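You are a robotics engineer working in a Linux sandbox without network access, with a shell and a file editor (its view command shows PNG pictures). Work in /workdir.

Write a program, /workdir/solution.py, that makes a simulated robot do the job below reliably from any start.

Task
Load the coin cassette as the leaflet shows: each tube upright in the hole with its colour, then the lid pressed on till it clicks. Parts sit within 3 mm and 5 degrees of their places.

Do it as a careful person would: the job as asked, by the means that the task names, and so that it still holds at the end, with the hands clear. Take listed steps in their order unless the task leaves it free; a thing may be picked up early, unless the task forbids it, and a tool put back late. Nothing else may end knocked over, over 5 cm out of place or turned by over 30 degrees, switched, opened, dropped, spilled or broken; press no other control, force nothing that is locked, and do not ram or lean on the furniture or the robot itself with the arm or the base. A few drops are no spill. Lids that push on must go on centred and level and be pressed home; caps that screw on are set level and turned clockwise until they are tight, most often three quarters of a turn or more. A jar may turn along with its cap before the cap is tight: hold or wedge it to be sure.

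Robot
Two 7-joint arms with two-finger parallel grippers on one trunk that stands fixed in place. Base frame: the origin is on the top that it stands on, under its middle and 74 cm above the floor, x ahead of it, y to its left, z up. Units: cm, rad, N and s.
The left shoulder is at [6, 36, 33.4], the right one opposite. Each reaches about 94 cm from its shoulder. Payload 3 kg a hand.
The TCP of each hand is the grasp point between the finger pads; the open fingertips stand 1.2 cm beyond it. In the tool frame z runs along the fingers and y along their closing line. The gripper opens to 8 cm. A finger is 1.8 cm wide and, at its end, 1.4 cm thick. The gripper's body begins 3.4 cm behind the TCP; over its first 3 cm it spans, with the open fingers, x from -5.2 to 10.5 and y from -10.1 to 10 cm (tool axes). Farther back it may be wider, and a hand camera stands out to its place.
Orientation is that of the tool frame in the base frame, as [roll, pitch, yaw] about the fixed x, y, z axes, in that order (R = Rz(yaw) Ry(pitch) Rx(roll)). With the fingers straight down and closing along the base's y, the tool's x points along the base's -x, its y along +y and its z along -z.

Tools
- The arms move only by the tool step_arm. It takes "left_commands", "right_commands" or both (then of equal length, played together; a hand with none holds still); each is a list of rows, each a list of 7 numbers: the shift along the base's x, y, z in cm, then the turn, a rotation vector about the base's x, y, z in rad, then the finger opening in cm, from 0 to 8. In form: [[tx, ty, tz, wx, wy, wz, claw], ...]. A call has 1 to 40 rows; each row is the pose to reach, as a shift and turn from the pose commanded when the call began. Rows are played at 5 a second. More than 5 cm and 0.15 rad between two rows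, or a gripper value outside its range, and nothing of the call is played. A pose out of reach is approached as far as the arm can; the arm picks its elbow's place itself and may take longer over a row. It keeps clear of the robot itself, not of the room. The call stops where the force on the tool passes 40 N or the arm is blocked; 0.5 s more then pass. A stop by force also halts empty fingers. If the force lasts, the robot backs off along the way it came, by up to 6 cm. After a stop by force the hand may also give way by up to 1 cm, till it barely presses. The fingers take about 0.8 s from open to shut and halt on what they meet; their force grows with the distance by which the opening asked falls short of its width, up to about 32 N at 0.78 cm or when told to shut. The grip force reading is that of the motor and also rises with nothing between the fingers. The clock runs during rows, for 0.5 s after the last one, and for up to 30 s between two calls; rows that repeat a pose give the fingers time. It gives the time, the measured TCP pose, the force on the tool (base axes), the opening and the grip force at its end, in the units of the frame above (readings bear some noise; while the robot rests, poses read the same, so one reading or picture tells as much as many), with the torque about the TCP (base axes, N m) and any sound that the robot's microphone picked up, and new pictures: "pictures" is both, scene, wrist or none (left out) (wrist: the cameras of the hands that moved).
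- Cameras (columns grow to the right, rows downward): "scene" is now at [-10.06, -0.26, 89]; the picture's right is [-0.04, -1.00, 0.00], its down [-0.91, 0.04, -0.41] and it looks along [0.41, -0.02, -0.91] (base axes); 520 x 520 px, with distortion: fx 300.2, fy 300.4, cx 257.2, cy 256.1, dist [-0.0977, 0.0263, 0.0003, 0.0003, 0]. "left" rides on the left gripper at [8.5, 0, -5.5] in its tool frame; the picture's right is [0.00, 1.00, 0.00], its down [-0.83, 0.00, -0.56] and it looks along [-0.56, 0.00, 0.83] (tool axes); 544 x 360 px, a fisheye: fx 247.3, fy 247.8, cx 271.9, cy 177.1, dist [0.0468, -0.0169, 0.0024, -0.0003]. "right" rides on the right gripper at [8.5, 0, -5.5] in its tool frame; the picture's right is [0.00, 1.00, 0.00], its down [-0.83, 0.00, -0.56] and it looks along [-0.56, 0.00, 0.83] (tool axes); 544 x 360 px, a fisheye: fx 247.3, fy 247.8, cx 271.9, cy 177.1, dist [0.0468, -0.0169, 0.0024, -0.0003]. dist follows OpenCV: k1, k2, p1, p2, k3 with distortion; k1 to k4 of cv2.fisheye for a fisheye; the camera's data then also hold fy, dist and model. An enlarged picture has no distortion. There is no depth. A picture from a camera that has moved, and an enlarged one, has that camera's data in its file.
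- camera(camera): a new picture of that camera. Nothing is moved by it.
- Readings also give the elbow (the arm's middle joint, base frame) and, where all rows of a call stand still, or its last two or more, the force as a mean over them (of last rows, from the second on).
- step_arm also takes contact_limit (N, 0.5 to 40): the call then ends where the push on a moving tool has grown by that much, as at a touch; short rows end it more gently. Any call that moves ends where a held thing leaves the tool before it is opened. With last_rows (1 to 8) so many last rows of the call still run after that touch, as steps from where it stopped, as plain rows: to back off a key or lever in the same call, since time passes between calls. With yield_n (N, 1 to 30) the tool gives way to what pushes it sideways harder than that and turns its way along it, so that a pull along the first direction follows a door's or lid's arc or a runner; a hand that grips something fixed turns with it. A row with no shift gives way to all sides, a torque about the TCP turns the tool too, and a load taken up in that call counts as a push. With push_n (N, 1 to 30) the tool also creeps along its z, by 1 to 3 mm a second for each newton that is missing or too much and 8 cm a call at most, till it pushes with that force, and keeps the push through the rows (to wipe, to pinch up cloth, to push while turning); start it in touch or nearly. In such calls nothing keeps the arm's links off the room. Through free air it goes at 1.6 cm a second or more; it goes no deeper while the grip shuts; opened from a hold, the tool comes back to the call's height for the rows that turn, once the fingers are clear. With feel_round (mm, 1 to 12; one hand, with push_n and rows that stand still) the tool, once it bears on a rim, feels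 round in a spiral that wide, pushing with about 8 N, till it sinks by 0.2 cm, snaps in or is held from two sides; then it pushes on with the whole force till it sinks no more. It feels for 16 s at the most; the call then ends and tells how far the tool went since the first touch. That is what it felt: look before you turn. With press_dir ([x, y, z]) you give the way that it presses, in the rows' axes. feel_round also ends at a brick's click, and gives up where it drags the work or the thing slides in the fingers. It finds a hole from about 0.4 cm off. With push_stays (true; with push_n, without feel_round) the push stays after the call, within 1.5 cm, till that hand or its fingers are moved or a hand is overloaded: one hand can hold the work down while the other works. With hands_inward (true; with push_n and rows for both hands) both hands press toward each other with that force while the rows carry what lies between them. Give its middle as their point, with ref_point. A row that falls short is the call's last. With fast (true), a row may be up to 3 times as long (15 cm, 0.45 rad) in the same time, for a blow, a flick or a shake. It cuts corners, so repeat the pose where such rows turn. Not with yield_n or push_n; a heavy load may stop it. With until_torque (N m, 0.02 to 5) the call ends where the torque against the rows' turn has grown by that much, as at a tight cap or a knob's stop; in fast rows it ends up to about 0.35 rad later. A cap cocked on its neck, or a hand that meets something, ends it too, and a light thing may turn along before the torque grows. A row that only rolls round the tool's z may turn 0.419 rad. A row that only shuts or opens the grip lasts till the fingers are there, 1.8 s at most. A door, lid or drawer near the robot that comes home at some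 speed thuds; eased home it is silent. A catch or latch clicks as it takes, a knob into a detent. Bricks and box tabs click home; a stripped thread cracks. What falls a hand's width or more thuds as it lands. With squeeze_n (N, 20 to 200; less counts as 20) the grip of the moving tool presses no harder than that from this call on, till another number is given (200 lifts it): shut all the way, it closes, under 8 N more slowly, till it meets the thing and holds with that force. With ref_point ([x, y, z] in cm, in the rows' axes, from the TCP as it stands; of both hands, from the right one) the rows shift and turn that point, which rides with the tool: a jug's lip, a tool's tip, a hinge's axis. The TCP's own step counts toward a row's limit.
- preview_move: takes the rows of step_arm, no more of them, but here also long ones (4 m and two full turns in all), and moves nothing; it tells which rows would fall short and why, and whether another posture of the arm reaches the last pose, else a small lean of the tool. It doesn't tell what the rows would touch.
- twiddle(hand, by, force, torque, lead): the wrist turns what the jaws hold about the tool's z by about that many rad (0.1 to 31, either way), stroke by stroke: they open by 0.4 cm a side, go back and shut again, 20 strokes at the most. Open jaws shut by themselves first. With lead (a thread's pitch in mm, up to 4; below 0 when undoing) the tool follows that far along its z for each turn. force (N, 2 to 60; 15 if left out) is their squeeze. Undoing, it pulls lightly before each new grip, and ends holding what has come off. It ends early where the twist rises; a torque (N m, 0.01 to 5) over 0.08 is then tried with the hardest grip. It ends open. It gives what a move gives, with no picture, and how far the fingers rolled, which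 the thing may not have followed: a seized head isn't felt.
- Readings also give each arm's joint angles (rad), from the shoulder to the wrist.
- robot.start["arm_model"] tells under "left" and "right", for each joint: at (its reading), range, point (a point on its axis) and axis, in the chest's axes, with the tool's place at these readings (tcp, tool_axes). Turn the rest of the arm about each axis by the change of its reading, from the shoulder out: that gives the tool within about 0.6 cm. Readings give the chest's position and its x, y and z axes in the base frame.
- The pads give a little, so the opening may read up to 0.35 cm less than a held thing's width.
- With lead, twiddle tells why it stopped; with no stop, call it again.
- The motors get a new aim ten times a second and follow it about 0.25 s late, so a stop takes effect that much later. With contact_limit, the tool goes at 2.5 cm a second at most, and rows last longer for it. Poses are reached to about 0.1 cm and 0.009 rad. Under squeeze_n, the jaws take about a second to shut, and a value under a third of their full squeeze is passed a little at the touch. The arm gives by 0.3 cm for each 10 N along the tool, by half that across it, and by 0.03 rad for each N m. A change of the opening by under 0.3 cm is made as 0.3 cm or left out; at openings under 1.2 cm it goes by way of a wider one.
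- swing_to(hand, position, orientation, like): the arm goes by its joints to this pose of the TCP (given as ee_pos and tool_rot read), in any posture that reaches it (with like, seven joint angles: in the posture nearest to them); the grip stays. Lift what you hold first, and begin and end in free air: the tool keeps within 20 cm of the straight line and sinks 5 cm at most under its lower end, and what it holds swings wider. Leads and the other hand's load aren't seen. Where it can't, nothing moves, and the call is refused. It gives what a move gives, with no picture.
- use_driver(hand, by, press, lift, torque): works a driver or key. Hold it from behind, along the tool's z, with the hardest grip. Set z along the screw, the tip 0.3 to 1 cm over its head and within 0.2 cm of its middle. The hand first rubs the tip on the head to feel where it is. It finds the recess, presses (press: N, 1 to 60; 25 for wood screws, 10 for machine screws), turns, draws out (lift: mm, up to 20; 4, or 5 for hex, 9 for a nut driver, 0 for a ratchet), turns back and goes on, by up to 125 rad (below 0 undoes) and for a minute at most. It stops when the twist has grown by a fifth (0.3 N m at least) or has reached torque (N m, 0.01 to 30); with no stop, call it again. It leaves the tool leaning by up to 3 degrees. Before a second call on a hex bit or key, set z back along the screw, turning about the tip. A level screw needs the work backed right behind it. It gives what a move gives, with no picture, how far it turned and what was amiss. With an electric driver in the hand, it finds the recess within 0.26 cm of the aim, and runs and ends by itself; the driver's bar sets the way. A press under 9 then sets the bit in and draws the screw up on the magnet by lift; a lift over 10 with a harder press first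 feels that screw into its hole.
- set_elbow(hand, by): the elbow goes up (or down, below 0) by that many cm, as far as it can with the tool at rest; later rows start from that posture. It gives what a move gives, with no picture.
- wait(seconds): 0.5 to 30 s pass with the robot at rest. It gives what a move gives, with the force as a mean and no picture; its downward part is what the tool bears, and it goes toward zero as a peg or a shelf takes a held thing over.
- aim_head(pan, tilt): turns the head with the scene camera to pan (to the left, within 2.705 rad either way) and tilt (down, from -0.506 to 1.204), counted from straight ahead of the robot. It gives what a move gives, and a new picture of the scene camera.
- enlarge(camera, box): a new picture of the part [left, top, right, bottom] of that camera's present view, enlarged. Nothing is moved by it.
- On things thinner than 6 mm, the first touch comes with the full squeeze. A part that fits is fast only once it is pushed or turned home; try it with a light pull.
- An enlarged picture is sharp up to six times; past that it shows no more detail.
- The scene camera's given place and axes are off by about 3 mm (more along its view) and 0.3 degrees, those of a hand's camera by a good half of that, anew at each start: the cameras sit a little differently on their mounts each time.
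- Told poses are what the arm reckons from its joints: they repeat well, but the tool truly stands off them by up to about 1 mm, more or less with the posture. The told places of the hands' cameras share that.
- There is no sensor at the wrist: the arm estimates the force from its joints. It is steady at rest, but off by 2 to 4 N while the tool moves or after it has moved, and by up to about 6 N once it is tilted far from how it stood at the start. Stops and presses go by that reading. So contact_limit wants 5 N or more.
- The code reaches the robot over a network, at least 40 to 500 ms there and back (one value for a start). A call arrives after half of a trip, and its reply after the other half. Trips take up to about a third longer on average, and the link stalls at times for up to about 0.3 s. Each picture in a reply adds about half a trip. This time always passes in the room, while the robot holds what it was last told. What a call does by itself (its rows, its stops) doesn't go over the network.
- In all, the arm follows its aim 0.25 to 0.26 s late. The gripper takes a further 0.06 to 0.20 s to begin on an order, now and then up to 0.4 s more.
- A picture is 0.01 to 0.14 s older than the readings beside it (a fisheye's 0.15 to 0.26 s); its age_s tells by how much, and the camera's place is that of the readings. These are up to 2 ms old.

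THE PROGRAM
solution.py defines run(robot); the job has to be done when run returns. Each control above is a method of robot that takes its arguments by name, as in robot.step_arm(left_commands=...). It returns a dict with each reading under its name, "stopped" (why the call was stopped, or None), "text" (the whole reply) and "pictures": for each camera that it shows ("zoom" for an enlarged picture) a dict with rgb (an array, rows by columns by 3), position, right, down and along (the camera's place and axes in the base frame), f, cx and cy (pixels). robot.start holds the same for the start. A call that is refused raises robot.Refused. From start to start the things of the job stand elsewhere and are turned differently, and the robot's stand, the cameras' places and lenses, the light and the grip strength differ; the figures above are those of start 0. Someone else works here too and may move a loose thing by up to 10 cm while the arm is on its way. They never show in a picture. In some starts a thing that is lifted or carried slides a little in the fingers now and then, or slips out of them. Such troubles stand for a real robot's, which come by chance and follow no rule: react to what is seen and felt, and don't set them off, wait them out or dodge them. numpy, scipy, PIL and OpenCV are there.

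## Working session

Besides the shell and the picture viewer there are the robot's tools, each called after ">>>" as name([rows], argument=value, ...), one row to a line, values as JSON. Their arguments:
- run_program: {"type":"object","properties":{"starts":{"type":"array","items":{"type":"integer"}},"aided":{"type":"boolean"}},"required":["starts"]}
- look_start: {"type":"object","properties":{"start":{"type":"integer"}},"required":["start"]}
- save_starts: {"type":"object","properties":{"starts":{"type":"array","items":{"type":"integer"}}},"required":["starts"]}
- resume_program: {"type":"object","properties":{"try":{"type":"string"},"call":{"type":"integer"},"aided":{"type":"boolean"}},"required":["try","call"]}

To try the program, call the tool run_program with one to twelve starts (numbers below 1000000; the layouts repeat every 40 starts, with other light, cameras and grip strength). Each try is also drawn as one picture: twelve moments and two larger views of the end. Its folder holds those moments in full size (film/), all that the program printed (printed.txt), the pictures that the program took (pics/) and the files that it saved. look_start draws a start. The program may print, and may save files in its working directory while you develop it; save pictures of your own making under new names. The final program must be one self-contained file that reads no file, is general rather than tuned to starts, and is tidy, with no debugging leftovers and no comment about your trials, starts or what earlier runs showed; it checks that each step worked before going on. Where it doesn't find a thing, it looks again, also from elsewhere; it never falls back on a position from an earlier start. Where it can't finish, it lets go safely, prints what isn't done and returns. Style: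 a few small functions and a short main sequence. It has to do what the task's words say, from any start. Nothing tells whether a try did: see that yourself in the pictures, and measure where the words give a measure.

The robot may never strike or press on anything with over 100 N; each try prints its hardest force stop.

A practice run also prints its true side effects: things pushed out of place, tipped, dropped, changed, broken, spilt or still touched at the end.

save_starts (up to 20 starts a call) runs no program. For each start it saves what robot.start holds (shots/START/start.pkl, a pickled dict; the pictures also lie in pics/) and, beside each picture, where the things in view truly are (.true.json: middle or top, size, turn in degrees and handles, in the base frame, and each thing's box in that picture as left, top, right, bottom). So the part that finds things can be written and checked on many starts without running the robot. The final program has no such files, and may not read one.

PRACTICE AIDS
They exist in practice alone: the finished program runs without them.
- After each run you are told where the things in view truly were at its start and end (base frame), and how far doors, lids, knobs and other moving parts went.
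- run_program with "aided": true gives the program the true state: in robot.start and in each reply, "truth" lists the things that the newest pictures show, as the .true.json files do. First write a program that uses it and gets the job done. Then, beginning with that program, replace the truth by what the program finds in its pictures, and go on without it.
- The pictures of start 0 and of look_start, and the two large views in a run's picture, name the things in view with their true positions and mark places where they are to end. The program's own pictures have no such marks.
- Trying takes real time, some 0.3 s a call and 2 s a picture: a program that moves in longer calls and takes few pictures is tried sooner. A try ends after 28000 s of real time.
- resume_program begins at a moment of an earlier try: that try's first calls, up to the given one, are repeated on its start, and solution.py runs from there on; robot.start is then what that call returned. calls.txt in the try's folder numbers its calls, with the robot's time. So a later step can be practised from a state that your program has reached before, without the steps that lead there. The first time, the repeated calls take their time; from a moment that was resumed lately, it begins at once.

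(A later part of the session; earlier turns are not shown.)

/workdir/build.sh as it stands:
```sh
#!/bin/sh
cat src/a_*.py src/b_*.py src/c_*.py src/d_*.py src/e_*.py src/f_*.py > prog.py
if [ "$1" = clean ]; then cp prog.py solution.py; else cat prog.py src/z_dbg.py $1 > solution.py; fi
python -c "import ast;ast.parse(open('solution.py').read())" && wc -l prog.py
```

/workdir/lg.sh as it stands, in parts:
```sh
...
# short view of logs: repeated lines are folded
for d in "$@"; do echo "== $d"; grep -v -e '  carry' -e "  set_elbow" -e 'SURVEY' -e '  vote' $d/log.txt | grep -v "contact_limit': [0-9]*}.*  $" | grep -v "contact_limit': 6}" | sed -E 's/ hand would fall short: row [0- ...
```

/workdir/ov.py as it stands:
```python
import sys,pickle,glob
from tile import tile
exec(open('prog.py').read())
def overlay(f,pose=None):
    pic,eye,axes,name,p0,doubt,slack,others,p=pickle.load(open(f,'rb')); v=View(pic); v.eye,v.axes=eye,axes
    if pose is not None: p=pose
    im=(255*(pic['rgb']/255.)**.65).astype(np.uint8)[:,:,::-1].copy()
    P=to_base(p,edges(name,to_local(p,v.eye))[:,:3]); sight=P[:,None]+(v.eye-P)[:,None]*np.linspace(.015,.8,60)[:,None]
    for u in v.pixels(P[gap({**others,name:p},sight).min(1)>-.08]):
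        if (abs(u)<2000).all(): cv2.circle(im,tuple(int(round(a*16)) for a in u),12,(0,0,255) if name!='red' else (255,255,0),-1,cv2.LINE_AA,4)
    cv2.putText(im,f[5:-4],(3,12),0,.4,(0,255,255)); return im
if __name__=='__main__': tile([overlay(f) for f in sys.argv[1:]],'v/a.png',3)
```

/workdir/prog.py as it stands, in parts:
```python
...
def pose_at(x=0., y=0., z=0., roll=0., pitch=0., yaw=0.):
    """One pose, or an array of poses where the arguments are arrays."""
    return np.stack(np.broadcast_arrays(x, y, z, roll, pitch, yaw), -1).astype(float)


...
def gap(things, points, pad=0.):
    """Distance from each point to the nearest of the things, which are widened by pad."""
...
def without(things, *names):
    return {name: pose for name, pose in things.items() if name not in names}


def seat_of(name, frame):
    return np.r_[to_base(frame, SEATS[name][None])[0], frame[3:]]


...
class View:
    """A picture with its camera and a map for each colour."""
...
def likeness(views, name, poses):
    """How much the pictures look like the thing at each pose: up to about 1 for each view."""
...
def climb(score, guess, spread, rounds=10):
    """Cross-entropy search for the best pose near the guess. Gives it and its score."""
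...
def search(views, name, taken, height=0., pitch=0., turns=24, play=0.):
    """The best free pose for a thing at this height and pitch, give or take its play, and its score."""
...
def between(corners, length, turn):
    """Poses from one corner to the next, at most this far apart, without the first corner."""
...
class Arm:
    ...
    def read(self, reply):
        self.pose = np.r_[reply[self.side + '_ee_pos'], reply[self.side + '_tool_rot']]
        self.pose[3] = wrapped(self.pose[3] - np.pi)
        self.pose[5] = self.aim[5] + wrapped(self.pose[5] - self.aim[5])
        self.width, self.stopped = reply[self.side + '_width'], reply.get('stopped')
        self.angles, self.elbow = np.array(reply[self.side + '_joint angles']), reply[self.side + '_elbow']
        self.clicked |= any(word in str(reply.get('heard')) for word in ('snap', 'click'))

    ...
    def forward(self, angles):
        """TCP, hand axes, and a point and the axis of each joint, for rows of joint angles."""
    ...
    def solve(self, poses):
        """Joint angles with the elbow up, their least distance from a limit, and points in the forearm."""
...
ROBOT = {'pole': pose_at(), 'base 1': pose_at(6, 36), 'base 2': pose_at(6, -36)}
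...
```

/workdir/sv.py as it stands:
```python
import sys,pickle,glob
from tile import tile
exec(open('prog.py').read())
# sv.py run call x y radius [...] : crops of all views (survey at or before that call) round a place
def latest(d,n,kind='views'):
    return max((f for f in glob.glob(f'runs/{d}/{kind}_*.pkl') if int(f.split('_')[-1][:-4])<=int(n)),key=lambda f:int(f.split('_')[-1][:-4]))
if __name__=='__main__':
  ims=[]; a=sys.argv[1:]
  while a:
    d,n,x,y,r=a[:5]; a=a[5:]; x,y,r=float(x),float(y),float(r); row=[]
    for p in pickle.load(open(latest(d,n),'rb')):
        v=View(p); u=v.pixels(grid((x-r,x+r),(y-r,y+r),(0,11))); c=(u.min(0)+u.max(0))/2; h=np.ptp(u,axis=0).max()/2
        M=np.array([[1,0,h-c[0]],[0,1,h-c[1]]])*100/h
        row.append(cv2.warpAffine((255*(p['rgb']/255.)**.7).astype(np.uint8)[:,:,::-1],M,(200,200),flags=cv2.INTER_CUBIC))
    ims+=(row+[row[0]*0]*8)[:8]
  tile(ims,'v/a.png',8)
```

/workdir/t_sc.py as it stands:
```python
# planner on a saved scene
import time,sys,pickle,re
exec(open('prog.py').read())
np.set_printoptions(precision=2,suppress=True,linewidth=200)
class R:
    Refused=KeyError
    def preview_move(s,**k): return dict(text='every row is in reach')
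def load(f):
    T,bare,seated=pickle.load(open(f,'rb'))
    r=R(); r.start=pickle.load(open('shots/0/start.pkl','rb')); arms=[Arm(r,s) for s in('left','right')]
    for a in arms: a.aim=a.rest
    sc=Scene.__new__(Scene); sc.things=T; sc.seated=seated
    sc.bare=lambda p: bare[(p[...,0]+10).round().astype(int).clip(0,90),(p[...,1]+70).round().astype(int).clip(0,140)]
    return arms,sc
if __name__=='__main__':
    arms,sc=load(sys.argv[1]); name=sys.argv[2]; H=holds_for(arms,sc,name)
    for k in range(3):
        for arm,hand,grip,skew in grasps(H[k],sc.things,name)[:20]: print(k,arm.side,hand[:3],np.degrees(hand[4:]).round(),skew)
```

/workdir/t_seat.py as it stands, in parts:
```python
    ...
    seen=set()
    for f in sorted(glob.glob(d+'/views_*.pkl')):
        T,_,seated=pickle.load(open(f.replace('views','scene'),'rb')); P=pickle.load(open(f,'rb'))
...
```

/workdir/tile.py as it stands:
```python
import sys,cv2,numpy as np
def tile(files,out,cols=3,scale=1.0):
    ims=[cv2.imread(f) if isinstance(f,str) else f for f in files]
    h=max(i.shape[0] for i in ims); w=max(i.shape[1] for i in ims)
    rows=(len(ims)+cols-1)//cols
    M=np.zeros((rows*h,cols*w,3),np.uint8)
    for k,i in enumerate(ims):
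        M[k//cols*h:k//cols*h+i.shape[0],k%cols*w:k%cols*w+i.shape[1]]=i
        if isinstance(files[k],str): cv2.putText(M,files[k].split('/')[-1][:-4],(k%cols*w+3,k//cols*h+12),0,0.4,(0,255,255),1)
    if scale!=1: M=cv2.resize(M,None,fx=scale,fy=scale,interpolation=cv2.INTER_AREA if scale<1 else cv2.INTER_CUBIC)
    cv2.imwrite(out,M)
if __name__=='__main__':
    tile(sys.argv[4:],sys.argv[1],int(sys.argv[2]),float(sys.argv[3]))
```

```bash
cd /workdir && tail -8 runs/034_start47/log.txt | sed 's/leaflet.*purple/../' | cut -c1-300; grep -h "contact_limit': \(22\|30\)" runs/02[6-9]*/log.txt runs/03*/log.txt | sed "s/.*contact_limit': \([0-9]*\).*\(snap\)/\1 snap/; s/.*contact_limit': \([0-9]*\).*/\1 none/" | sort | uniq -c; grep -c "contact_limit': 8.*snap" runs/02[6-9]*/log.txt runs/03*/log.txt | grep -v ":0"
export OMP_NUM_THREADS=1; cat > tmp.py <<'E'
import glob,pickle,re
exec(open('prog.py').read())
for d in sorted(glob.glob('runs/02[6-9]_*')+glob.glob('runs/03[124]_*')):
    L=open(d+'/log.txt').read()
    m=re.findall(r'\[(\d+) .*snap',L)
    if not m: continue
    for f in sorted(glob.glob(d+'/views_*.pkl')):
        if int(f.split('_')[-1][:-4])<int(m[-1]): continue
        V=[View(p) for p in pickle.load(open(f,'rb'))]; T,_,seated=pickle.load(open(f.replace('views','scene'),'rb'))
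        if 'frame' not in T: print(f,'no frame'); continue
        s=seat_of('lid',T['frame'])
        p,sc=climb(partial(likeness,V,'lid'),s,pose_at(.3,.3,.3,yaw=.02),6)
        print(f[5:],'lid' in seated,[round(float(likeness([v],'lid',s[None])[0]),2) for v in V],'mean %.2f'%(likeness(V,'lid',s[None])[0]/len(V)),'climbed %.2f'%(sc/len(V)))
E
timeout 500 python tmp.py
```

```text
[125 928s]   fit lid [0.0, 0.0, -0.7, 0.0, 0.0, 0.0] -> [-0.02, -0.001, -1.008, -0.001, -0.006, 0.001] q [0.64, 0.64, 0.64, 0.64, 0.41, 0.39] col 0.37
[129 940s]   step left {'contact_limit': 8} [23.67, -17.99, 13.45] F [-1.7, 0.5, 2.4] w 4.16 stopped in row 22 (left hand): the force on the tool changed by as much as was asked; the  
[130 944s]   step left {'contact_limit': 22} [23.68, -17.96, 13.45] F [-2.6, -2.5, 1.9] w 4.16 stopped in row 14 (left hand): the force on the tool changed by as much as was asked; the  
[131 950s]   step left {'contact_limit': 30} [23.6, -17.97, 13.32] F [-2.9, -0.8, 2.5] w 4.16 stopped in row 20 (left hand): the force on the tool changed by as much as was asked; the  snap
[141 978s] SURVEY 4 ..'] wall 74.5
[143 993s] RETRY lid: no way to reach it
[157 1043s] SURVEY 8 ..', 'lid'] wall 74.5
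[157 1043s] END
      5 22 none
     31 22 snap
      5 30 snap
026_start13/views_519.pkl True [0.53, 0.5, 0.37, 0.77] mean 0.54 climbed 0.57
026_start24/views_489.pkl True [0.33, 0.42, 0.71, 0.77] mean 0.56 climbed 0.71
026_start5/views_501.pkl True [0.32, 0.68, 0.61, 0.48] mean 0.52 climbed 0.62
026_start6/views_429.pkl True [0.64, 0.59, 0.54, 0.62] mean 0.60 climbed 0.61
026_start7/views_1088.pkl False [0.25, 0.14, 0.13, 0.03] mean 0.14 climbed 0.17
026_start7/views_1102.pkl True [-0.07, 0.68, 0.0, 0.23, 0.4, 0.15, 0.41, 0.32] mean 0.27 climbed 0.46
026_start8/views_879.pkl True [0.47, 0.68, 0.68, 0.8] mean 0.66 climbed 0.67
027_start41/views_343.pkl True [0.41, 0.68, 0.56, 0.87] mean 0.63 climbed 0.66
027_start42/views_292.pkl True [0.81, 0.67, 0.74, 0.71] mean 0.73 climbed 0.74
027_start43/views_496.pkl True [0.59, 0.79, 0.7, 0.54] mean 0.66 climbed 0.73
027_start49/views_389.pkl True [0.56, 0.56, 0.76, 0.73] mean 0.65 climbed 0.66
027_start51/views_295.pkl True [0.6, 0.53, 0.4, 0.85] mean 0.60 climbed 0.65
027_start52/views_420.pkl True [0.65, 0.36, 0.73, 0.68] mean 0.61 climbed 0.64
028_start54/views_374.pkl True [0.81, 0.55, 0.8, 0.72] mean 0.72 climbed 0.73
028_start55/views_381.pkl True [0.34, 0.67, 0.67, 0.69] mean 0.59 climbed 0.63
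028_start56/views_446.pkl True [0.34, 0.81, 0.84, 0.76] mean 0.69 climbed 0.69
028_start58/views_703.pkl True [0.54, 0.76, 0.62, 0.76] mean 0.67 climbed 0.69
028_start60/views_434.pkl True [0.53, 0.64, 0.72, 0.64] mean 0.63 climbed 0.65
029_start61/views_375.pkl True [0.46, 0.81, 0.73, 0.76] mean 0.69 climbed 0.72
029_start62/views_390.pkl True [0.72, 0.31, 0.8, 0.71] mean 0.63 climbed 0.64
029_start63/views_785.pkl True [0.47, 0.6, 0.7, 0.62] mean 0.60 climbed 0.62
029_start65/views_575.pkl True [0.78, 0.72, 0.67, 0.58] mean 0.69 climbed 0.76
029_start67/views_388.pkl True [0.38, 0.83, 0.78, 0.77] mean 0.69 climbed 0.71
029_start69/views_953.pkl True [0.4, 0.77, 0.68, 0.63] mean 0.62 climbed 0.64
031_start103/views_389.pkl True [0.43, 0.6, 0.67, 0.57] mean 0.57 climbed 0.58
031_start109/views_399.pkl True [0.39, 0.74, 0.69, 0.5] mean 0.58 climbed 0.62
031_start59/views_750.pkl True [0.59, 0.83, 0.87, 0.8] mean 0.77 climbed 0.78
031_start80/views_382.pkl True [0.61, 0.58, 0.82, 0.55] mean 0.64 climbed 0.65
031_start93/views_663.pkl True [0.51, 0.49, 0.37, 0.78] mean 0.54 climbed 0.57
031_start97/views_431.pkl True [0.57, 0.57, 0.57, 0.61] mean 0.58 climbed 0.62
032_start44/views_343.pkl True [0.56, 0.84, 0.77, 0.8] mean 0.74 climbed 0.75
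032_start50/views_393.pkl True [0.58, 0.81, 0.44, 0.58] mean 0.60 climbed 0.65
032_start66/views_416.pkl True [0.43, 0.38, 0.2, 0.17] mean 0.29 climbed 0.52
032_start68/views_346.pkl True [0.58, 0.84, 0.83, 0.77] mean 0.75 climbed 0.76
032_start99/views_370.pkl True [0.58, 0.83, 0.83, 0.83] mean 0.77 climbed 0.78
034_start47/views_141.pkl False [-0.06, 0.78, 0.0, 0.26] mean 0.24 climbed 0.40
034_start47/views_157.pkl True [-0.05, 0.78, -0.0, 0.29, 0.38, 0.14, 0.62, 0.49] mean 0.33 climbed 0.47
```

```bash
cd /workdir && export OMP_NUM_THREADS=1; cat > tmp.py <<'E'
import glob,pickle,re
exec(open('prog.py').read())
for d in sorted(glob.glob('runs/026_*')+glob.glob('runs/03[24]_*')):
    fs=sorted(glob.glob(d+'/views_*.pkl'),key=lambda f:int(f.split('_')[-1][:-4]))
    for f in fs[-3:]:
        V=[View(p) for p in pickle.load(open(f,'rb'))]; T,_,seated=pickle.load(open(f.replace('views','scene'),'rb'))
        s=seat_of('lid',T['frame'])
        p,sc=search(V,'lid',without(T,'lid','table','wall',*ROBOT),.8,0,36)
        print(f[5:],'lid' in seated,len(V),'seen %.2f'%(likeness(V,'lid',s[None])[0]/len(V)),'elsewhere %.2f'%(sc/len(V)),p[:2].round())
E
timeout 550 python tmp.py
```

```text
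026_start13/views_440.pkl False 8 seen 0.06 elsewhere 0.67 [ 21. -10.]
026_start13/views_480.pkl False 4 seen 0.02 elsewhere 0.73 [ 21. -10.]
026_start13/views_519.pkl True 4 seen 0.54 elsewhere 0.25 [51. 12.]
026_start24/views_411.pkl False 4 seen 0.05 elsewhere 0.57 [ 15. -15.]
026_start24/views_453.pkl False 4 seen 0.03 elsewhere 0.59 [ 15. -15.]
026_start24/views_489.pkl True 4 seen 0.56 elsewhere 0.28 [44. -6.]
026_start5/views_406.pkl False 4 seen -0.03 elsewhere 0.73 [ 10. -13.]
026_start5/views_467.pkl False 4 seen -0.02 elsewhere 0.61 [39. 24.]
026_start5/views_501.pkl True 4 seen 0.52 elsewhere 0.25 [ 32. -11.]
026_start6/views_349.pkl False 4 seen 0.11 elsewhere 0.85 [27. -6.]
026_start6/views_390.pkl False 4 seen 0.09 elsewhere 0.85 [27. -6.]
026_start6/views_429.pkl True 4 seen 0.60 elsewhere 0.28 [53. 14.]
026_start7/views_1051.pkl False 8 seen -0.02 elsewhere 0.63 [25. -5.]
026_start7/views_1088.pkl False 4 seen 0.14 elsewhere 0.34 [ 24. -15.]
026_start7/views_1102.pkl True 8 seen 0.27 elsewhere 0.18 [-3. -1.]
026_start8/views_792.pkl False 8 seen -0.01 elsewhere 0.55 [ 15. -17.]
026_start8/views_840.pkl False 4 seen -0.03 elsewhere 0.53 [39. 24.]
026_start8/views_879.pkl True 4 seen 0.66 elsewhere 0.23 [-5.  0.]
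032_start44/views_275.pkl False 4 seen 0.04 elsewhere 0.85 [13. -4.]
032_start44/views_310.pkl False 4 seen 0.03 elsewhere 0.86 [13. -4.]
032_start44/views_343.pkl True 4 seen 0.74 elsewhere 0.28 [32.  7.]
032_start47/views_810.pkl False 8 seen -0.04 elsewhere 0.53 [51. 30.]
032_start47/views_824.pkl False 8 seen -0.04 elsewhere 0.55 [51. 30.]
032_start47/views_838.pkl False 8 seen -0.04 elsewhere 0.55 [51. 30.]
032_start50/views_328.pkl False 4 seen 0.02 elsewhere 0.78 [13.  0.]
032_start50/views_359.pkl False 4 seen 0.03 elsewhere 0.47 [51. 33.]
032_start50/views_393.pkl True 4 seen 0.60 elsewhere 0.35 [31. -6.]
032_start66/views_352.pkl False 8 seen -0.01 elsewhere 0.61 [ 22. -28.]
032_start66/views_384.pkl False 4 seen -0.05 elsewhere 0.38 [ 36. -45.]
032_start66/views_416.pkl True 4 seen 0.29 elsewhere 0.24 [52. -5.]
032_start68/views_279.pkl False 4 seen 0.07 elsewhere 0.82 [ 15. -14.]
032_start68/views_312.pkl False 4 seen 0.07 elsewhere 0.82 [ 15. -14.]
032_start68/views_346.pkl True 4 seen 0.75 elsewhere 0.27 [43. -9.]
032_start99/views_297.pkl False 4 seen 0.06 elsewhere 0.86 [16. -8.]
032_start99/views_331.pkl False 4 seen 0.05 elsewhere 0.85 [15.  9.]
032_start99/views_370.pkl True 4 seen 0.77 elsewhere 0.35 [31. -7.]
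034_start47/views_109.pkl False 4 seen -0.07 elsewhere 0.56 [51. 30.]
034_start47/views_141.pkl False 4 seen 0.24 elsewhere 0.26 [1. 1.]
034_start47/views_157.pkl True 8 seen 0.33 elsewhere 0.17 [52.  7.]
```

```bash
cd /workdir && grep -E "^\[(211|216|22[0-9]|244|25[0-9]|26[0-9]|390|404|43[0-9]|44[0-9]) " runs/032_start47/log.txt | sed 's/leaflet.*orange[^;]*; /../' | cut -c1-330; python ov.py runs/032_start47/fit_220_green.pkl runs/032_start47/fit_255_green.pkl runs/032_start47/fit_443_green.pkl
```

```text
[211 514s]   vote green 0.55
[211 514s]   vote green 0.57
[211 514s]   vote green -0.52
[211 514s]   vote green 0.07
[211 514s]   vote green 0.46
[211 514s]   vote green 0.2
[211 514s]   vote green 0.4
[211 514s]   vote green 0.32
[211 541s] SURVEY 8 ..green 4.34 (33.7,-0.3,1.4 p90 y215); yellow inf (29.5,-18.5,6.5 p0 y174); purple inf (33.3,-18.8,6.5 p0 y174); lid 6.66 (24.2,11.6,0.8 p0 y282) ['yellow', 'purple'] wall 74.5
[216 557s] PLAN green right there [ 30.   -66.    42.     0.     0.15   4.71] [31.42 -1.9  32.    0.   -0.61  6.6 ] [31.42 -1.9  14.    0.   -0.61  6.6 ] grip [ 2.02 -0.   -1.91  0.   -0.96  0.  ] top 15 STAND [48.   33.    4.71]
[216 557s]   carry [31.42 -1.9  15.    0.   -0.61  6.6 ] [44.   24.   15.    0.    0.17  5.66] [48.   32.59 15.    0.    0.96  4.71] [48.   32.59 14.    0.    0.96  4.71]
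[220 564s]   fit green [33.663, -0.318, 1.392, 0.0, -1.571, 6.898] -> [33.859, -0.335, 1.396, 0.0, -1.571, 6.919] q [0.71, 0.71, 0.71, 0.71, 0.71, 0.71, 0.71, 0.71, 0.71, 0.71] col 0.88
[220 564s]   vote green 0.51
[223 569s]   step right {'contact_limit': 8} [31.58, -1.86, 3.83] F [0.8, -3.6, -0.2] w 5.88 stopped in row 23 (right hand): the arm was blocked; the commanded pose is now the measure 
[223 569s] RETRY green: something is in the way of the fingers
[244 673s]   vote green -0.11
[244 673s]   vote green -0.11
[244 673s]   vote green 0.41
[244 673s]   vote green 0.0
[244 673s]   vote green -0.19
[244 673s]   vote green -0.32
[244 673s]   vote green 0.06
[244 673s]   vote green -0.05
[244 686s] SURVEY 8 ..green 2.37 (33.7,-0.2,1.7 p-115 y42); yellow inf (29.5,-18.5,6.5 p0 y174); purple inf (33.2,-18.9,6.5 p0 y174); lid 6.70 (24.1,11.6,0.8 p0 y282) ['yellow', 'purple'] wall 74.5
[251 707s] PLAN green left there [30.   66.   42.    0.    0.15  1.57] [32.3  -1.42 18.    0.   -0.43  0.73] [32.3  -1.42 14.    0.   -0.43  0.73] grip [ 1.6   0.   -0.87  0.   -1.57  0.  ] top 18 LAY [54.   21.    1.05]
[251 707s]   carry [32.3  -1.42 18.    0.   -0.43  0.73] [53.2  19.61 18.    0.    0.    1.05] [53.2  19.61  8.26  0.    0.    1.05]
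[254 712s]   set_elbow left 10.1 [6.19, 22.09, 62.9] [-1.1, -0.2, 2.1, 2.5, -0.3, 0.7, -1.0] 
[255 715s]   fit green [33.653, -0.206, 1.65, 0.0, -2.003, 0.735] -> [33.437, -0.496, 1.544, 0.0, -2.003, 0.677] q [0.52, 0.52, 0.52, 0.52, 0.52, 0.53, 0.53, 0.51, 0.53, 0.49] col 0.89
[255 715s]   vote green 0.38
[258 721s]   step left {'contact_limit': 8} [32.1, -1.57, 1.78] F [0.6, -1.4, -1.1] w 5.2  
[263 732s]   step left {'contact_limit': 15} [53.25, 19.66, 8.3] F [0.4, -0.6, -1.6] w 2.72  
[265 735s]   step left {'contact_limit': 6} [53.22, 19.64, 5.11] F [2.2, -0.4, -1.9] w 2.72 stopped in row 3 (left hand): the force on the tool changed by as much as was asked; the c 
[390 1053s]   vote green -0.36
[390 1053s]   vote green -0.36
[390 1053s]   vote green -0.21
[390 1053s]   vote green -0.33
[390 1053s]   vote green -0.31
[390 1053s]   vote green -0.58
[390 1053s]   vote green -0.32
[390 1053s]   vote green -0.36
[390 1062s] SURVEY 8 ..green 5.32 (31.4,3.8,1.4 p-90 y294); yellow inf (29.5,-18.5,6.5 p0 y174); purple inf (33.3,-18.9,6.5 p0 y174); lid 6.69 (24.1,11.6,0.8 p0 y282) ['yellow', 'purple'] wall 74.5
[404 1091s] PLAN lid right there [ 30.   -66.    42.     0.     0.15   4.71] [ 32.   -40.    42.     0.    -0.19   4.81] [24.15 11.56 18.    0.   -0.52  4.91] [24.15 11.56 14.    0.   -0.52  4.91] grip [-0.49 -0.   -0.86  0.    0.52  0.  ] top 12 STAND [51.   30.    2.09]
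[404 1091s]   carry [24.15 11.56 12.    0.   -0.52  4.91] [32.   24.   12.    0.   -0.52  3.5 ] [51.   30.    8.    0.   -0.52  2.09] [51.   30.    7.79  0.   -0.52  2.09]
[432 1146s]   vote green 0.31
[432 1146s]   vote green 0.31
[432 1146s]   vote green 0.33
[432 1146s]   vote green 0.37
[432 1152s] SURVEY 4 ..green 3.05 (31.3,4.1,1.4 p90 y114); yellow inf (29.5,-18.4,6.5 p0 y175); purple inf (33.3,-18.7,6.5 p0 y175); lid 2.24 (50.8,30.2,0.8 p0 y300) ['yellow', 'purple'] wall 74.5
[439 1168s] PLAN green left there [30.   66.   42.    0.    0.15  1.57] [31.3   4.11 18.    0.   -0.26  1.99] [31.3   4.11 14.    0.   -0.26  1.99] grip [-0.08  0.   -0.29  0.    1.83  0.  ] top 8 LAY [21.    3.    2.09]
[439 1168s]   carry [31.3   4.11  8.    0.   -0.26  1.99] [21.    3.    8.    0.   -0.26  2.09] [21.    3.    7.69  0.   -0.26  2.09]
[442 1172s]   set_elbow left 12.7 [6.9, 24.1, 63.8] [-0.9, -0.2, 1.9, 2.5, 0.2, 0.8, -0.4] 
[443 1175s]   fit green [31.299, 4.112, 1.392, 0.0, 1.571, 1.993] -> [31.308, 3.835, 1.061, 0.0, 1.571, 2.004] q [0.72, 0.72, 0.72, 0.72, 0.72, 0.72, 0.55, 0.72, 0.72, 0.72] col 0.89
[443 1175s]   vote green 0.28
[446 1180s]   step left {'contact_limit': 8} [31.32, 3.86, 1.68] F [2.1, -0.6, 2.2] w 5.19  
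```

View /workdir/v/a.png

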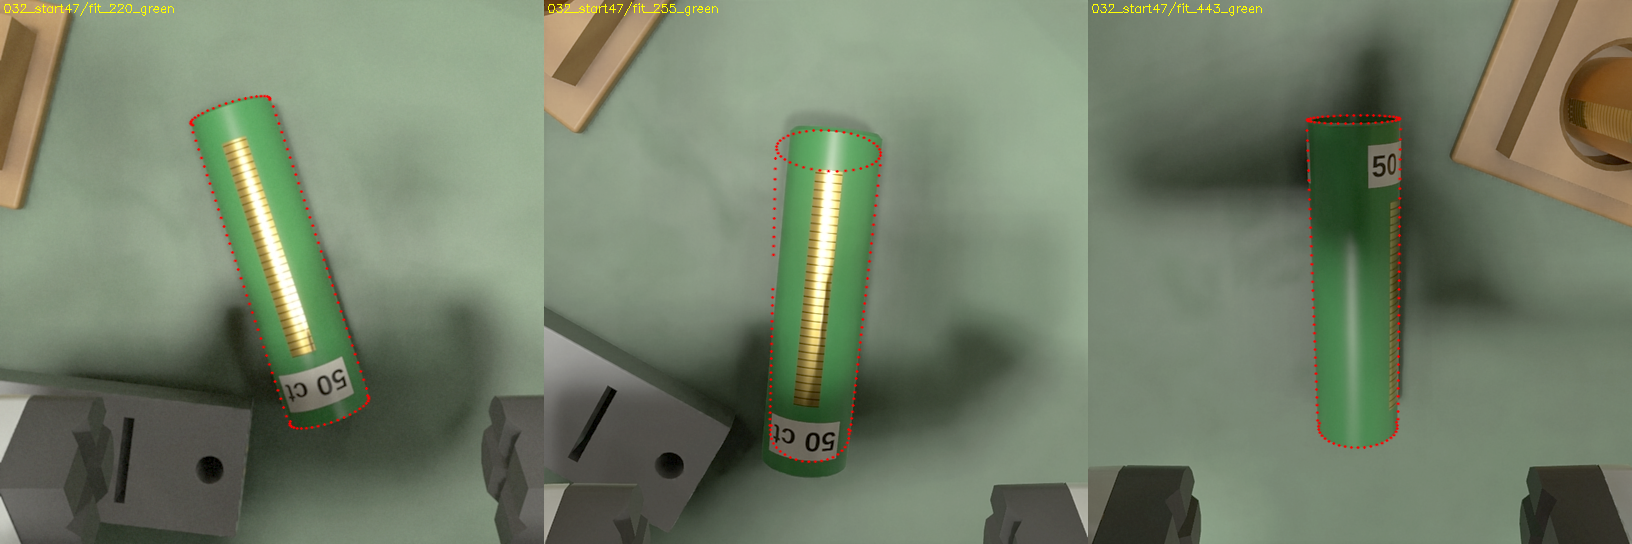

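```bash
cd /workdir && grep -E "^\[(211|244) .*SURVEY" runs/032_start47/log.txt | cut -c1-630; grep -E "^22[2-6] " runs/032_start47/calls.txt | cut -c1-400; grep -l "was blocked" runs/0[23]*/log.txt; cp solution.py v/sol_keep.py; cat > solution.py <<'E'
def run(robot):
    print(robot.start['text'][:1200])
    robot.camera(camera='scene'); robot.camera(camera='left'); robot.camera(camera='right')
E
```

```text
[211 541s] SURVEY 8 leaflet 8.13 (47.0,-14.6,0.0 p0 y-2); frame 6.58 (23.9,-17.5,0.0 p0 y174); tape 0.95 (65.7,-57.7,0.0 p0 y0); stand 1 5.91 (35.5,16.8,0.0 p0 y274); stand 2 2.36 (31.4,-40.0,0.0 p0 y85); red 3.13 (35.7,16.9,6.0 p0 y0); blue 3.03 (31.8,-35.1,6.0 p0 y0); orange 4.44 (36.1,12.3,6.0 p0 y0); green 4.34 (33.7,-0.3,1.4 p90 y215); yellow inf (29.5,-18.5,6.5 p0 y174); purple inf (33.3,-18.8,6.5 p0 y174); lid 6.66 (24.2,11.6,0.8 p0 y282) ['yellow', 'purple'] wall 74.5
[244 686s] SURVEY 8 leaflet 8.07 (47.1,-14.8,0.0 p0 y-2); frame 6.55 (23.8,-17.5,0.0 p0 y174); tape 0.95 (65.8,-57.7,0.0 p0 y0); stand 1 5.92 (35.5,16.8,0.0 p0 y94); stand 2 2.32 (35.6,8.1,0.0 p0 y268); red 3.11 (35.7,16.9,6.0 p0 y0); blue 2.88 (31.9,-35.2,5.2 p0 y0); orange 4.16 (36.1,12.3,6.0 p0 y0); green 2.37 (33.7,-0.2,1.7 p-115 y42); yellow inf (29.5,-18.5,6.5 p0 y174); purple inf (33.2,-18.9,6.5 p0 y174); lid 6.70 (24.1,11.6,0.8 p0 y282) ['yellow', 'purple'] wall 74.5
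222 448.1 s step_arm
223 453.2 s step_arm
224 454.8 s step_arm
225 456.2 s step_arm
226 457.6 s step_arm
runs/020_start46/log.txt
runs/022_start10/log.txt
runs/026_start5/log.txt
runs/028_start59/log.txt
runs/032_start47/log.txt
```

>>> resume_program(try="032_start47", call=223)

```text
start 47: the program ran to its end; ended at 454 s after 3 calls; force stops 0; side effects: none; picture: runs/035_start47/film.png
truly, at the start (base frame, cm): cassette frame middle [23.9, -17.6, 6.4], turned 174.0 degrees; two euro tube middle [19.4, -32.9, 5.3], turned 74.0 degrees; one euro tube middle [41.1, -5.3, 5.3], turned -164.0 degrees; fifty cent tube middle [41.9, -38.3, 5.3], turned -111.0 degrees; twenty cent tube middle [35.8, 12.1, 6.0], turned -58.0 degrees; ten cent tube middle [31.9, -35.3, 6.0], turned -104.0 degrees; five cent tube middle [35.5, 16.9, 6.0], turned -69.0 degrees; cassette lid middle [24.0, 11.6, 0.8], turned 101.0 degrees; leaflet middle [56.3, -14.8, 13.3], turned -91.0 degrees; tube stand middle [35.5, 16.9, 1.4], turned -86.0 degrees; masking tape middle [65.8, -58.0, 1.3], turned -90.0 degrees; tube stand middle [31.5, -40.1, 1.4], turned -95.0 degrees
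truly, at the end (base frame, cm): cassette frame middle [23.9, -17.6, 6.4], turned 174.0 degrees; two euro tube middle [33.3, -19.0, 6.5], turned -173.0 degrees; fifty cent tube middle [33.7, -0.5, 1.4], turned -54.0 degrees; twenty cent tube middle [35.8, 12.1, 6.0], turned -58.0 degrees; ten cent tube middle [31.9, -35.3, 6.0], turned -104.0 degrees; five cent tube middle [35.5, 16.9, 6.0], turned -69.0 degrees; cassette lid middle [24.0, 11.6, 0.8], turned 101.0 degrees; tube stand middle [35.5, 16.9, 1.4], turned -86.0 degrees; leaflet middle [56.3, -14.8, 13.3], turned -91.0 degrees; tube stand middle [31.5, -40.1, 1.4], turned -95.0 degrees
t: 453.2
left_ee_pos: [30.02, 66.02, 42.02]
left_tool_rot: [3.138, 0.152, 1.567]
left_force: [1.4, -0.6, 1.5]
left_torque: [0.09, -0.01, -0.11]
left_width: 8.0
left_grip_force: 0.0
left_joint angles: [-0.923, -0.473, -0.016, 2.3, 0.086, 1.436, -2.527]
left_elbow: [1.61, 30.51, 65.31]
right_ee_pos: [31.57, -1.86, 3.8]
right_tool_rot: [3.135, -0.609, 0.342]
right_force: [0.8, -3.6, -0.2]
right_torque: [0.24, -0.13, 0.12]
right_width: 5.88
right_grip_force: 0.1
right_joint angles: [-1.248, -0.693, 2.48, 2.765, 0.26, -0.524, -2.311]
right_elbow: [2.8, -10.5, 53.51]
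right joints allow a turn about the tool's z of: [4.712, -1.571]
the right forearm leant on something, up to 19 N
chest position: [0.0, -0.0, 33.41]
chest axes: [[1.0, 0.0, 0.0], [0.0, 1.0, 0.0], [0.0, 0.0, 1.0]]
head pan, tilt: [0.002, 1.1]
stops so far: 1
stopped in row 23 (right hand): the arm was blocked; the commanded pose is now the measured one
```

```bash
cd /workdir && ./build.sh; grep -B6 -A2 "was blocked" runs/026_start5/log.txt | cut -c1-260; export OMP_NUM_THREADS=1; cat > tmp.py <<'E'
from t_sc import *
import glob
arms,sc=load('runs/032_start47/scene_211.pkl')
a=arms[1]; print(a.model['range'])
h=np.array([[31.57,-1.86,3.8,0,-.61,6.62]])
q,room,F=a.solve(h); print(q,room); P=a.forward(q)[2][0]; print(P[3:6]); pole={'pole':pose_at()}
print(gap(pole,F),gap(pole,P[3:4]))
_,_,P,A=a.forward(np.array([[-1.248, -0.693, 2.48, 2.765, 0.26, -0.524, -2.311]])); print(P[0,3:6],A[0,3:6])
out=[]
for f in sorted(glob.glob('runs/02[6-9]*/log.txt')+glob.glob('runs/03[12]*/log.txt')):
    for l in open(f):
        m=re.search(r'\[(\d+) .*PLAN (\w+) (\w+) there (.*) grip .*top \d+ (\w+)',l)
        if not m: continue
        h=np.array(re.findall(r'\[([^\]]*)\]',m.group(4))[-1].split(),float); a=arms[m.group(3)=='right']
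        h[2]=2 if m.group(2)=='lid' else 7
        q,room,F=a.solve(h[None]); P=a.forward(q)[2][0]
        out.append((round(float(min(gap(pole,F).min(),gap(pole,P[3:4])[0])),1),round(float(np.hypot(*P[3,:2])),1),round(float(room[0]),2),f[5:-8],m.group(1),m.group(2),m.group(5)))
print(len(out))
for o in sorted(out,key=lambda o:o[1])[:16]: print(o)
print()
for o in sorted(out,key=lambda o:o[2])[:10]: print(o)
E
python tmp.py
```

```text
1218 prog.py
[203 510s]   step left {'contact_limit': 8} [33.11, -33.64, 8.23] F [1.0, 1.7, -0.4] w 5.2  
[208 518s]   step left {'contact_limit': 15} [30.37, -18.7, 14.94] F [1.7, 0.3, -2.5] w 2.75  
[209 520s]   fit frame [24.987, -14.431, 0.0, 0.0, 0.0, 1.195] -> [24.894, -14.721, -0.34, -0.001, -0.003, 1.187] q [0.65, 0.65] col 0.66
[210 523s]   fit green [0.0, 0.0, -3.05, 0.0, 0.0, 0.0] -> [-0.154, 0.193, -3.416, 0.002, -0.022, 0.0] q [0.76, 0.76, 0.76, 0.61] col 0.89
[214 531s]   step left {'contact_limit': 8} [24.03, -16.26, 9.7] F [-0.2, 0.1, -1.7] w 2.75  
[221 538s]   set_elbow left 20 [-12.91, 48.2, 57.11] [-2.9, 0.9, 2.3, 2.3, -0.5, 1.6, -1.9] 
[222 540s]   swing_to left 0 [8.6, 49.0, 63.31] [-2.0, 0.4, 1.8, 1.6, -0.5, 2.2, -3.4] stopped (left hand): the arm was blocked (hand on something outside); the commanded pose i
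[226 562s] SURVEY 4 frame 3.71 (25.0,-14.3,0.0 p0 y68); leaflet 3.20 (38.5,-19.6,0.0 p0 y3); tape 1.37 (50.4,-62.4,0.0 p0 y0); stand 1 2.71 (11.4,11.9,0.0 p0 y261); stand 2 1.53 (22.3,-38.8,0.0 p0 y271); red 1.70 (11.4,12.1,6.0 p0 y0); blue 1.91 (22.3,-34.1,6.
[236 577s] PLAN orange right there [ 30.   -66.    42.     0.     0.15   4.71] [ 32.   -24.    42.     0.    -0.06   4.58] [10.29  6.99 18.    0.   -0.26  4.45] [10.29  6.99 14.5   0.   -0.26  4.45] grip [-0.79  0.   -2.95  0.    0.26  0.  ] top 15 SEAT 
--
[243 587s]   step right {'contact_limit': 8} [10.75, 6.8, 8.99] F [0.7, 0.4, 0.0] w 4.99  
[248 593s]   step right {'contact_limit': 15} [31.92, -14.96, 15.0] F [0.5, 0.2, -3.8] w 2.54  
[249 596s]   fit frame [25.039, -14.305, 0.0, 0.0, 0.0, 1.194] -> [25.174, -14.595, -0.057, -0.003, 0.001, 1.181] q [0.7, 0.7] col 0.62
[250 598s]   fit orange [-0.789, 0.0, -2.946, 0.0, 0.262, 0.0] -> [-0.978, -0.009, -3.022, 0.001, 0.25, 0.0] q [0.74, 0.74, 0.73, 0.62] col 0.85
[254 607s]   step right {'contact_limit': 8} [25.48, -12.87, 9.76] F [0.2, -0.4, -3.2] w 2.54  
[259 611s]   set_elbow left 3.1 [9.59, 42.9, 65.09] [-2.4, 0.2, 2.0, 1.9, -0.4, 1.8, -3.5] 
[260 612s]   swing_to left 0 [9.1, 44.0, 64.91] [-2.3, 0.2, 1.9, 1.9, -0.4, 1.8, -3.4] stopped (left hand): the arm was blocked (hand on something outside); the commanded pose i
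[266 618s]   set_elbow right 9.4 [-3.29, -34.42, 64.68] [-0.5, -0.5, -0.4, 2.3, -0.1, 1.4, -2.4] 
[270 637s] SURVEY 4 frame 3.75 (25.1,-14.2,0.0 p0 y68); leaflet 3.23 (38.6,-19.6,0.0 p0 y3); tape 1.37 (50.4,-62.4,0.0 p0 y0); stand 1 2.76 (11.2,11.3,0.0 p0 y80); stand 2 1.26 (22.4,-38.8,0.0 p0 y90); red 2.02 (11.3,12.0,6.0 p0 y0); blue 1.64 (22.2,-34.0,6.0 
[[-2.86  2.86]
 [-1.73  1.73]
 [-2.86  2.86]
 [ 0.1   3.04]
 [-2.86  2.86]
 [-0.58  3.12]
 [-3.65  2.08]]
[[ 0.93  0.35  0.    2.53 -2.21  0.41 -0.38]] [0.51]
[[ 17.   -21.14  60.32]
 [ 27.78  -6.62  25.45]
 [ 27.78  -6.62  25.45]]
[[20. 20. 20. 20.]] [20.]
[[  2.8  -10.5   53.56]
 [ 17.93 -13.5   17.44]
 [ 17.93 -13.5   17.44]] [[-0.9   0.2  -0.39]
 [ 0.33 -0.28 -0.9 ]
 [-0.79  0.43 -0.43]]
405
(12.2, 15.5, 1.01, '027_start49', '29', 'purple', 'STAND')
(11.3, 15.6, 0.98, '028_start59', '106', 'green', 'STAND')
(11.3, 15.6, 0.99, '028_start59', '157', 'green', 'STAND')
(11.3, 15.6, 0.98, '028_start59', '206', 'green', 'STAND')
(11.3, 15.6, 0.98, '028_start59', '256', 'green', 'STAND')
(11.3, 15.6, 0.98, '028_start59', '305', 'green', 'STAND')
(11.3, 15.6, 0.99, '028_start59', '354', 'green', 'STAND')
(11.3, 15.6, 0.99, '028_start59', '407', 'green', 'STAND')
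(11.3, 15.6, 0.99, '028_start59', '457', 'green', 'STAND')
(11.3, 15.6, 0.98, '028_start59', '508', 'green', 'STAND')
(11.3, 15.6, 0.99, '028_start59', '558', 'green', 'STAND')
(11.3, 15.6, 0.99, '028_start59', '609', 'green', 'STAND')
(11.3, 15.6, 0.99, '028_start59', '660', 'green', 'STAND')
(11.3, 15.6, 0.99, '028_start59', '718', 'green', 'STAND')
(11.3, 15.6, 0.99, '028_start59', '768', 'green', 'STAND')
(11.3, 15.6, 0.98, '028_start59', '821', 'green', 'STAND')

(20.0, 41.4, 0.05, '027_start49', '154', 'yellow', 'SEAT')
(20.0, 41.2, 0.05, '028_start56', '280', 'blue', 'SEAT')
(20.0, 41.5, 0.06, '026_start6', '117', 'purple', 'SEAT')
(20.0, 41.4, 0.06, '026_start6', '242', 'green', 'SEAT')
(20.0, 41.4, 0.06, '027_start49', '67', 'purple', 'SEAT')
(20.0, 41.3, 0.06, '028_start56', '72', 'purple', 'SEAT')
(20.0, 35.2, 0.06, '032_start47', '42', 'purple', 'STAND')
(20.0, 37.8, 0.07, '028_start60', '36', 'purple', 'STAND')
(20.0, 38.0, 0.08, '026_start7', '628', 'blue', 'LAY')
(20.0, 36.7, 0.09, '026_start7', '46', 'purple', 'STAND')
```

```bash
cd /workdir && ls runs/035_start47/pics; python tile.py v/a.png 2 1.5 runs/035_start47/pics/*scene.png runs/035_start47/pics/*left.png
```

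```text
258_scene.json
258_scene.png
259_left.json
259_left.png
260_right.json
260_right.png
```

View /workdir/v/a.png

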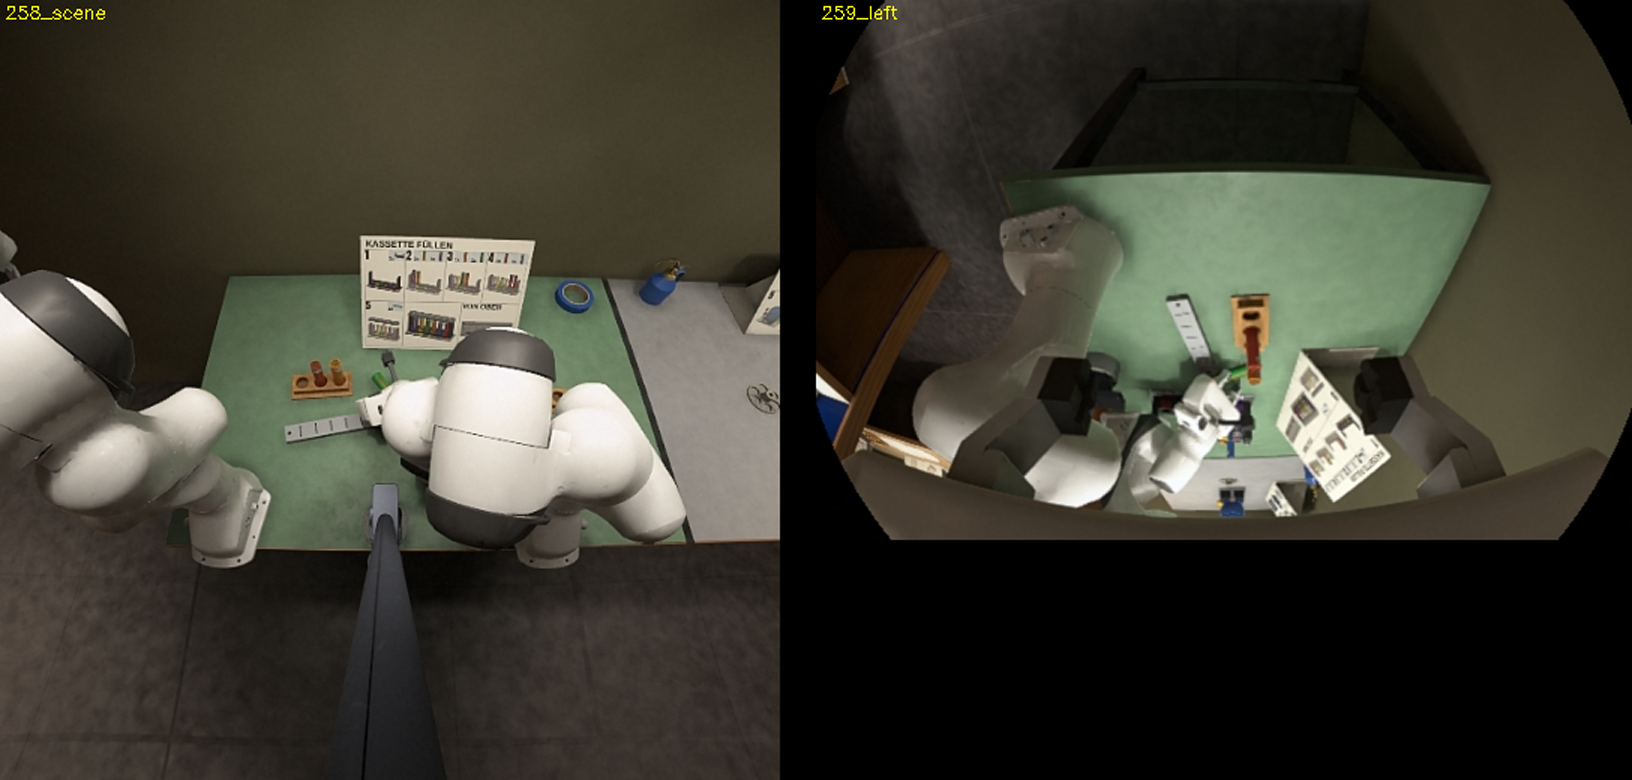

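```bash
cd /workdir; export OMP_NUM_THREADS=1; cat > tmp.py <<'E'
from t_sc import *
import glob
arms,sc=load('runs/032_start47/scene_211.pkl')
out=[]
for f in sorted(glob.glob('runs/02[6-9]*/log.txt')+glob.glob('runs/03[12]*/log.txt')):
    L=open(f).read().split('\n')
    for l,l2 in zip(L,L[1:]):
        m=re.search(r'\[(\d+) .*PLAN (\w+) (\w+) there (.*) grip .*top \d+ (\w+)',l)
        if not m or 'carry' not in l2: continue
        P=lambda s:[np.array(x.split(),float) for x in re.findall(r'\[([^\]]*)\]',s)]
        a=arms[m.group(3)=='right']; A=P(m.group(4)); B=P(l2.split('carry')[1])
        for lab,way in (('there',A),('carry',B)):
            S=between(way,3,.1); q,room,F=a.solve(S); k=abs(q[:,4]).argmax()
            out.append((round(abs(float(q[k,4])),2),round(float(q[k,5]),2),lab,S[k].round(1).tolist(),f[5:-8],m.group(1),m.group(2),m.group(5),round(float(q[:,5].min()),2)))
print(len(out),np.histogram([o[0] for o in out],[0,.5,1,1.3,1.6,1.9,2.2,3])[0],np.histogram([o[-1] for o in out],[-1,-.3,0,.3,.6,3])[0])
for o in sorted(out,key=lambda o:-o[0])[:22]: print(o)
E
python tmp.py
```

```text
810 [691  50   8  11  39   7   4] [  1   0  25 522 262]
(2.28, 1.18, 'carry', [47.7, 35.8, 14.0, 0.0, -1.3, 0.5], '026_start7', '359', 'green', 'STAND', 0.27)
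(2.28, 0.84, 'carry', [41.7, 26.8, 14.0, 0.0, -1.3, 6.8], '026_start8', '501', 'green', 'STAND', 0.56)
(2.24, 0.88, 'carry', [38.7, 26.8, 14.0, 0.0, -1.3, 6.8], '026_start8', '227', 'yellow', 'STAND', 0.33)
(2.23, 1.14, 'carry', [53.6, 32.8, 14.0, 0.0, -1.3, 0.5], '032_start68', '255', 'red', 'STAND', 0.16)
(2.12, 0.11, 'carry', [48.4, -37.2, 13.8, 0.0, 0.5, 3.4], '029_start65', '300', 'green', 'STAND', -0.35)
(2.08, 1.2, 'carry', [47.8, 29.9, 14.0, 0.0, -1.3, 0.5], '029_start69', '166', 'purple', 'STAND', 0.34)
(2.08, 0.31, 'carry', [45.0, 15.0, 14.0, 0.0, -0.8, 6.8], '031_start103', '36', 'purple', 'STAND', 0.31)
(2.02, 1.19, 'carry', [50.6, 26.8, 14.0, 0.0, -1.3, 0.5], '029_start69', '852', 'red', 'STAND', 0.23)
(2.01, 0.83, 'carry', [48.0, 26.6, 12.9, 0.0, -1.0, 0.5], '029_start69', '797', 'red', 'STAND', 0.18)
(1.99, 0.98, 'carry', [45.6, 25.3, 13.8, 0.0, -1.1, 0.5], '029_start69', '742', 'red', 'STAND', 0.19)
(1.9, 0.51, 'there', [23.7, -21.2, 14.0, 0.0, -0.9, -0.7], '028_start54', '66', 'purple', 'STAND', 0.47)
(1.86, 0.5, 'carry', [25.4, -21.4, 8.5, 0.0, -0.8, -0.6], '028_start54', '66', 'purple', 'STAND', 0.45)
(1.83, 0.49, 'carry', [17.4, -19.8, 16.1, 0.0, 0.8, 1.1], '028_start59', '256', 'green', 'STAND', 0.47)
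(1.78, 0.32, 'there', [31.4, -1.9, 14.0, 0.0, -0.6, 6.6], '032_start47', '216', 'green', 'STAND', 0.31)
(1.77, 0.52, 'carry', [15.2, -24.4, 13.4, 0.0, 0.8, 1.0], '028_start59', '508', 'green', 'STAND', 0.52)
(1.77, 0.52, 'carry', [15.2, -24.4, 13.4, 0.0, 0.8, 1.0], '028_start59', '821', 'green', 'STAND', 0.52)
(1.76, 0.53, 'carry', [15.6, -24.5, 13.4, 0.0, 0.8, 1.0], '028_start59', '106', 'green', 'STAND', 0.53)
(1.76, 0.52, 'carry', [15.6, -24.5, 13.4, 0.0, 0.8, 1.0], '028_start59', '305', 'green', 'STAND', 0.52)
(1.76, 0.53, 'carry', [15.6, -24.6, 13.4, 0.0, 0.8, 1.0], '028_start59', '354', 'green', 'STAND', 0.53)
(1.76, 0.52, 'carry', [15.6, -24.5, 13.4, 0.0, 0.8, 1.0], '028_start59', '558', 'green', 'STAND', 0.52)
(1.76, 0.53, 'carry', [15.6, -24.5, 13.4, 0.0, 0.8, 1.0], '028_start59', '718', 'green', 'STAND', 0.53)
(1.76, 0.52, 'carry', [15.6, -24.6, 13.4, 0.0, 0.8, 1.0], '028_start59', '768', 'green', 'STAND', 0.52)
```

```bash
cd /workdir && export OMP_NUM_THREADS=1; cat > tmp.py <<'E'
import glob,pickle,re
exec(open('prog.py').read())
V=[View(p) for p in pickle.load(open('runs/032_start47/views_244.pkl','rb'))]
for p in (pose_at(31.5,-40.1,yaw=np.radians(85)),pose_at(35.6,8.1,yaw=np.radians(268)),pose_at(35.5,16.9,yaw=np.radians(94))):
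    print([round(float(likeness([v],'stand',p[None])[0]),2) for v in V])
E
python tmp.py; cat t_cmp.py; grep -ho "stand 2 [0-9.]*" runs/03[12]*/log.txt runs/02[6-9]*/log.txt | awk '{print int($3*2)/2}' | sort -n | uniq -c | tr '\n' ';'; python sv.py runs/032_start47/views_244.pkl 31.5 -40 14
```

```text
[0.0, 0.61, -0.01, 0.94, 0.45, 0.07, 0.0, 0.0]
[0.25, 0.28, 0.28, 0.37, 0.25, 0.34, 0.28, 0.27]
[0.89, 0.42, 0.81, 0.71, 0.92, 0.83, 0.74, 0.59]
# compare the survey of the present code with the saved scenes
import sys,time,glob,pickle
exec(open('prog.py').read())
np.set_printoptions(precision=1,suppress=True)
for f in sys.argv[1:]:
    T,_,seated=pickle.load(open(f.replace('views','scene'),'rb')); P=pickle.load(open(f,'rb')); t=time.time()
    sc=Scene([View(p) for p in P],list(seated),len(P)>4); s=''
    for n in ['frame','leaflet',*SEATS]:
        a,b=T.get(n),sc.things.get(n)
        if a is None and b is None: continue
        if a is None or b is None or np.linalg.norm((a-b)[:3])>(2 if n=='leaflet' else .8): s+=f' {n}: {None if a is None else a[:3]}->{None if b is None else b[:3]} {sc.scores.get(n,0):.1f}'
    print(f[5:],len(P),f'{time.time()-t:.0f}s',s,flush=True)
      4 1;    119 1.5;    215 2;     76 2.5;     16 3;     25 3.5;     20 4;      4 4.5;Traceback (most recent call last):
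  File "/workdir/sv.py", line 10, in <module>
    d,n,x,y,r=a[:5]; a=a[5:]; x,y,r=float(x),float(y),float(r); row=[]
    ^^^^^^^^^
ValueError: not enough values to unpack (expected 5, got 4)
```

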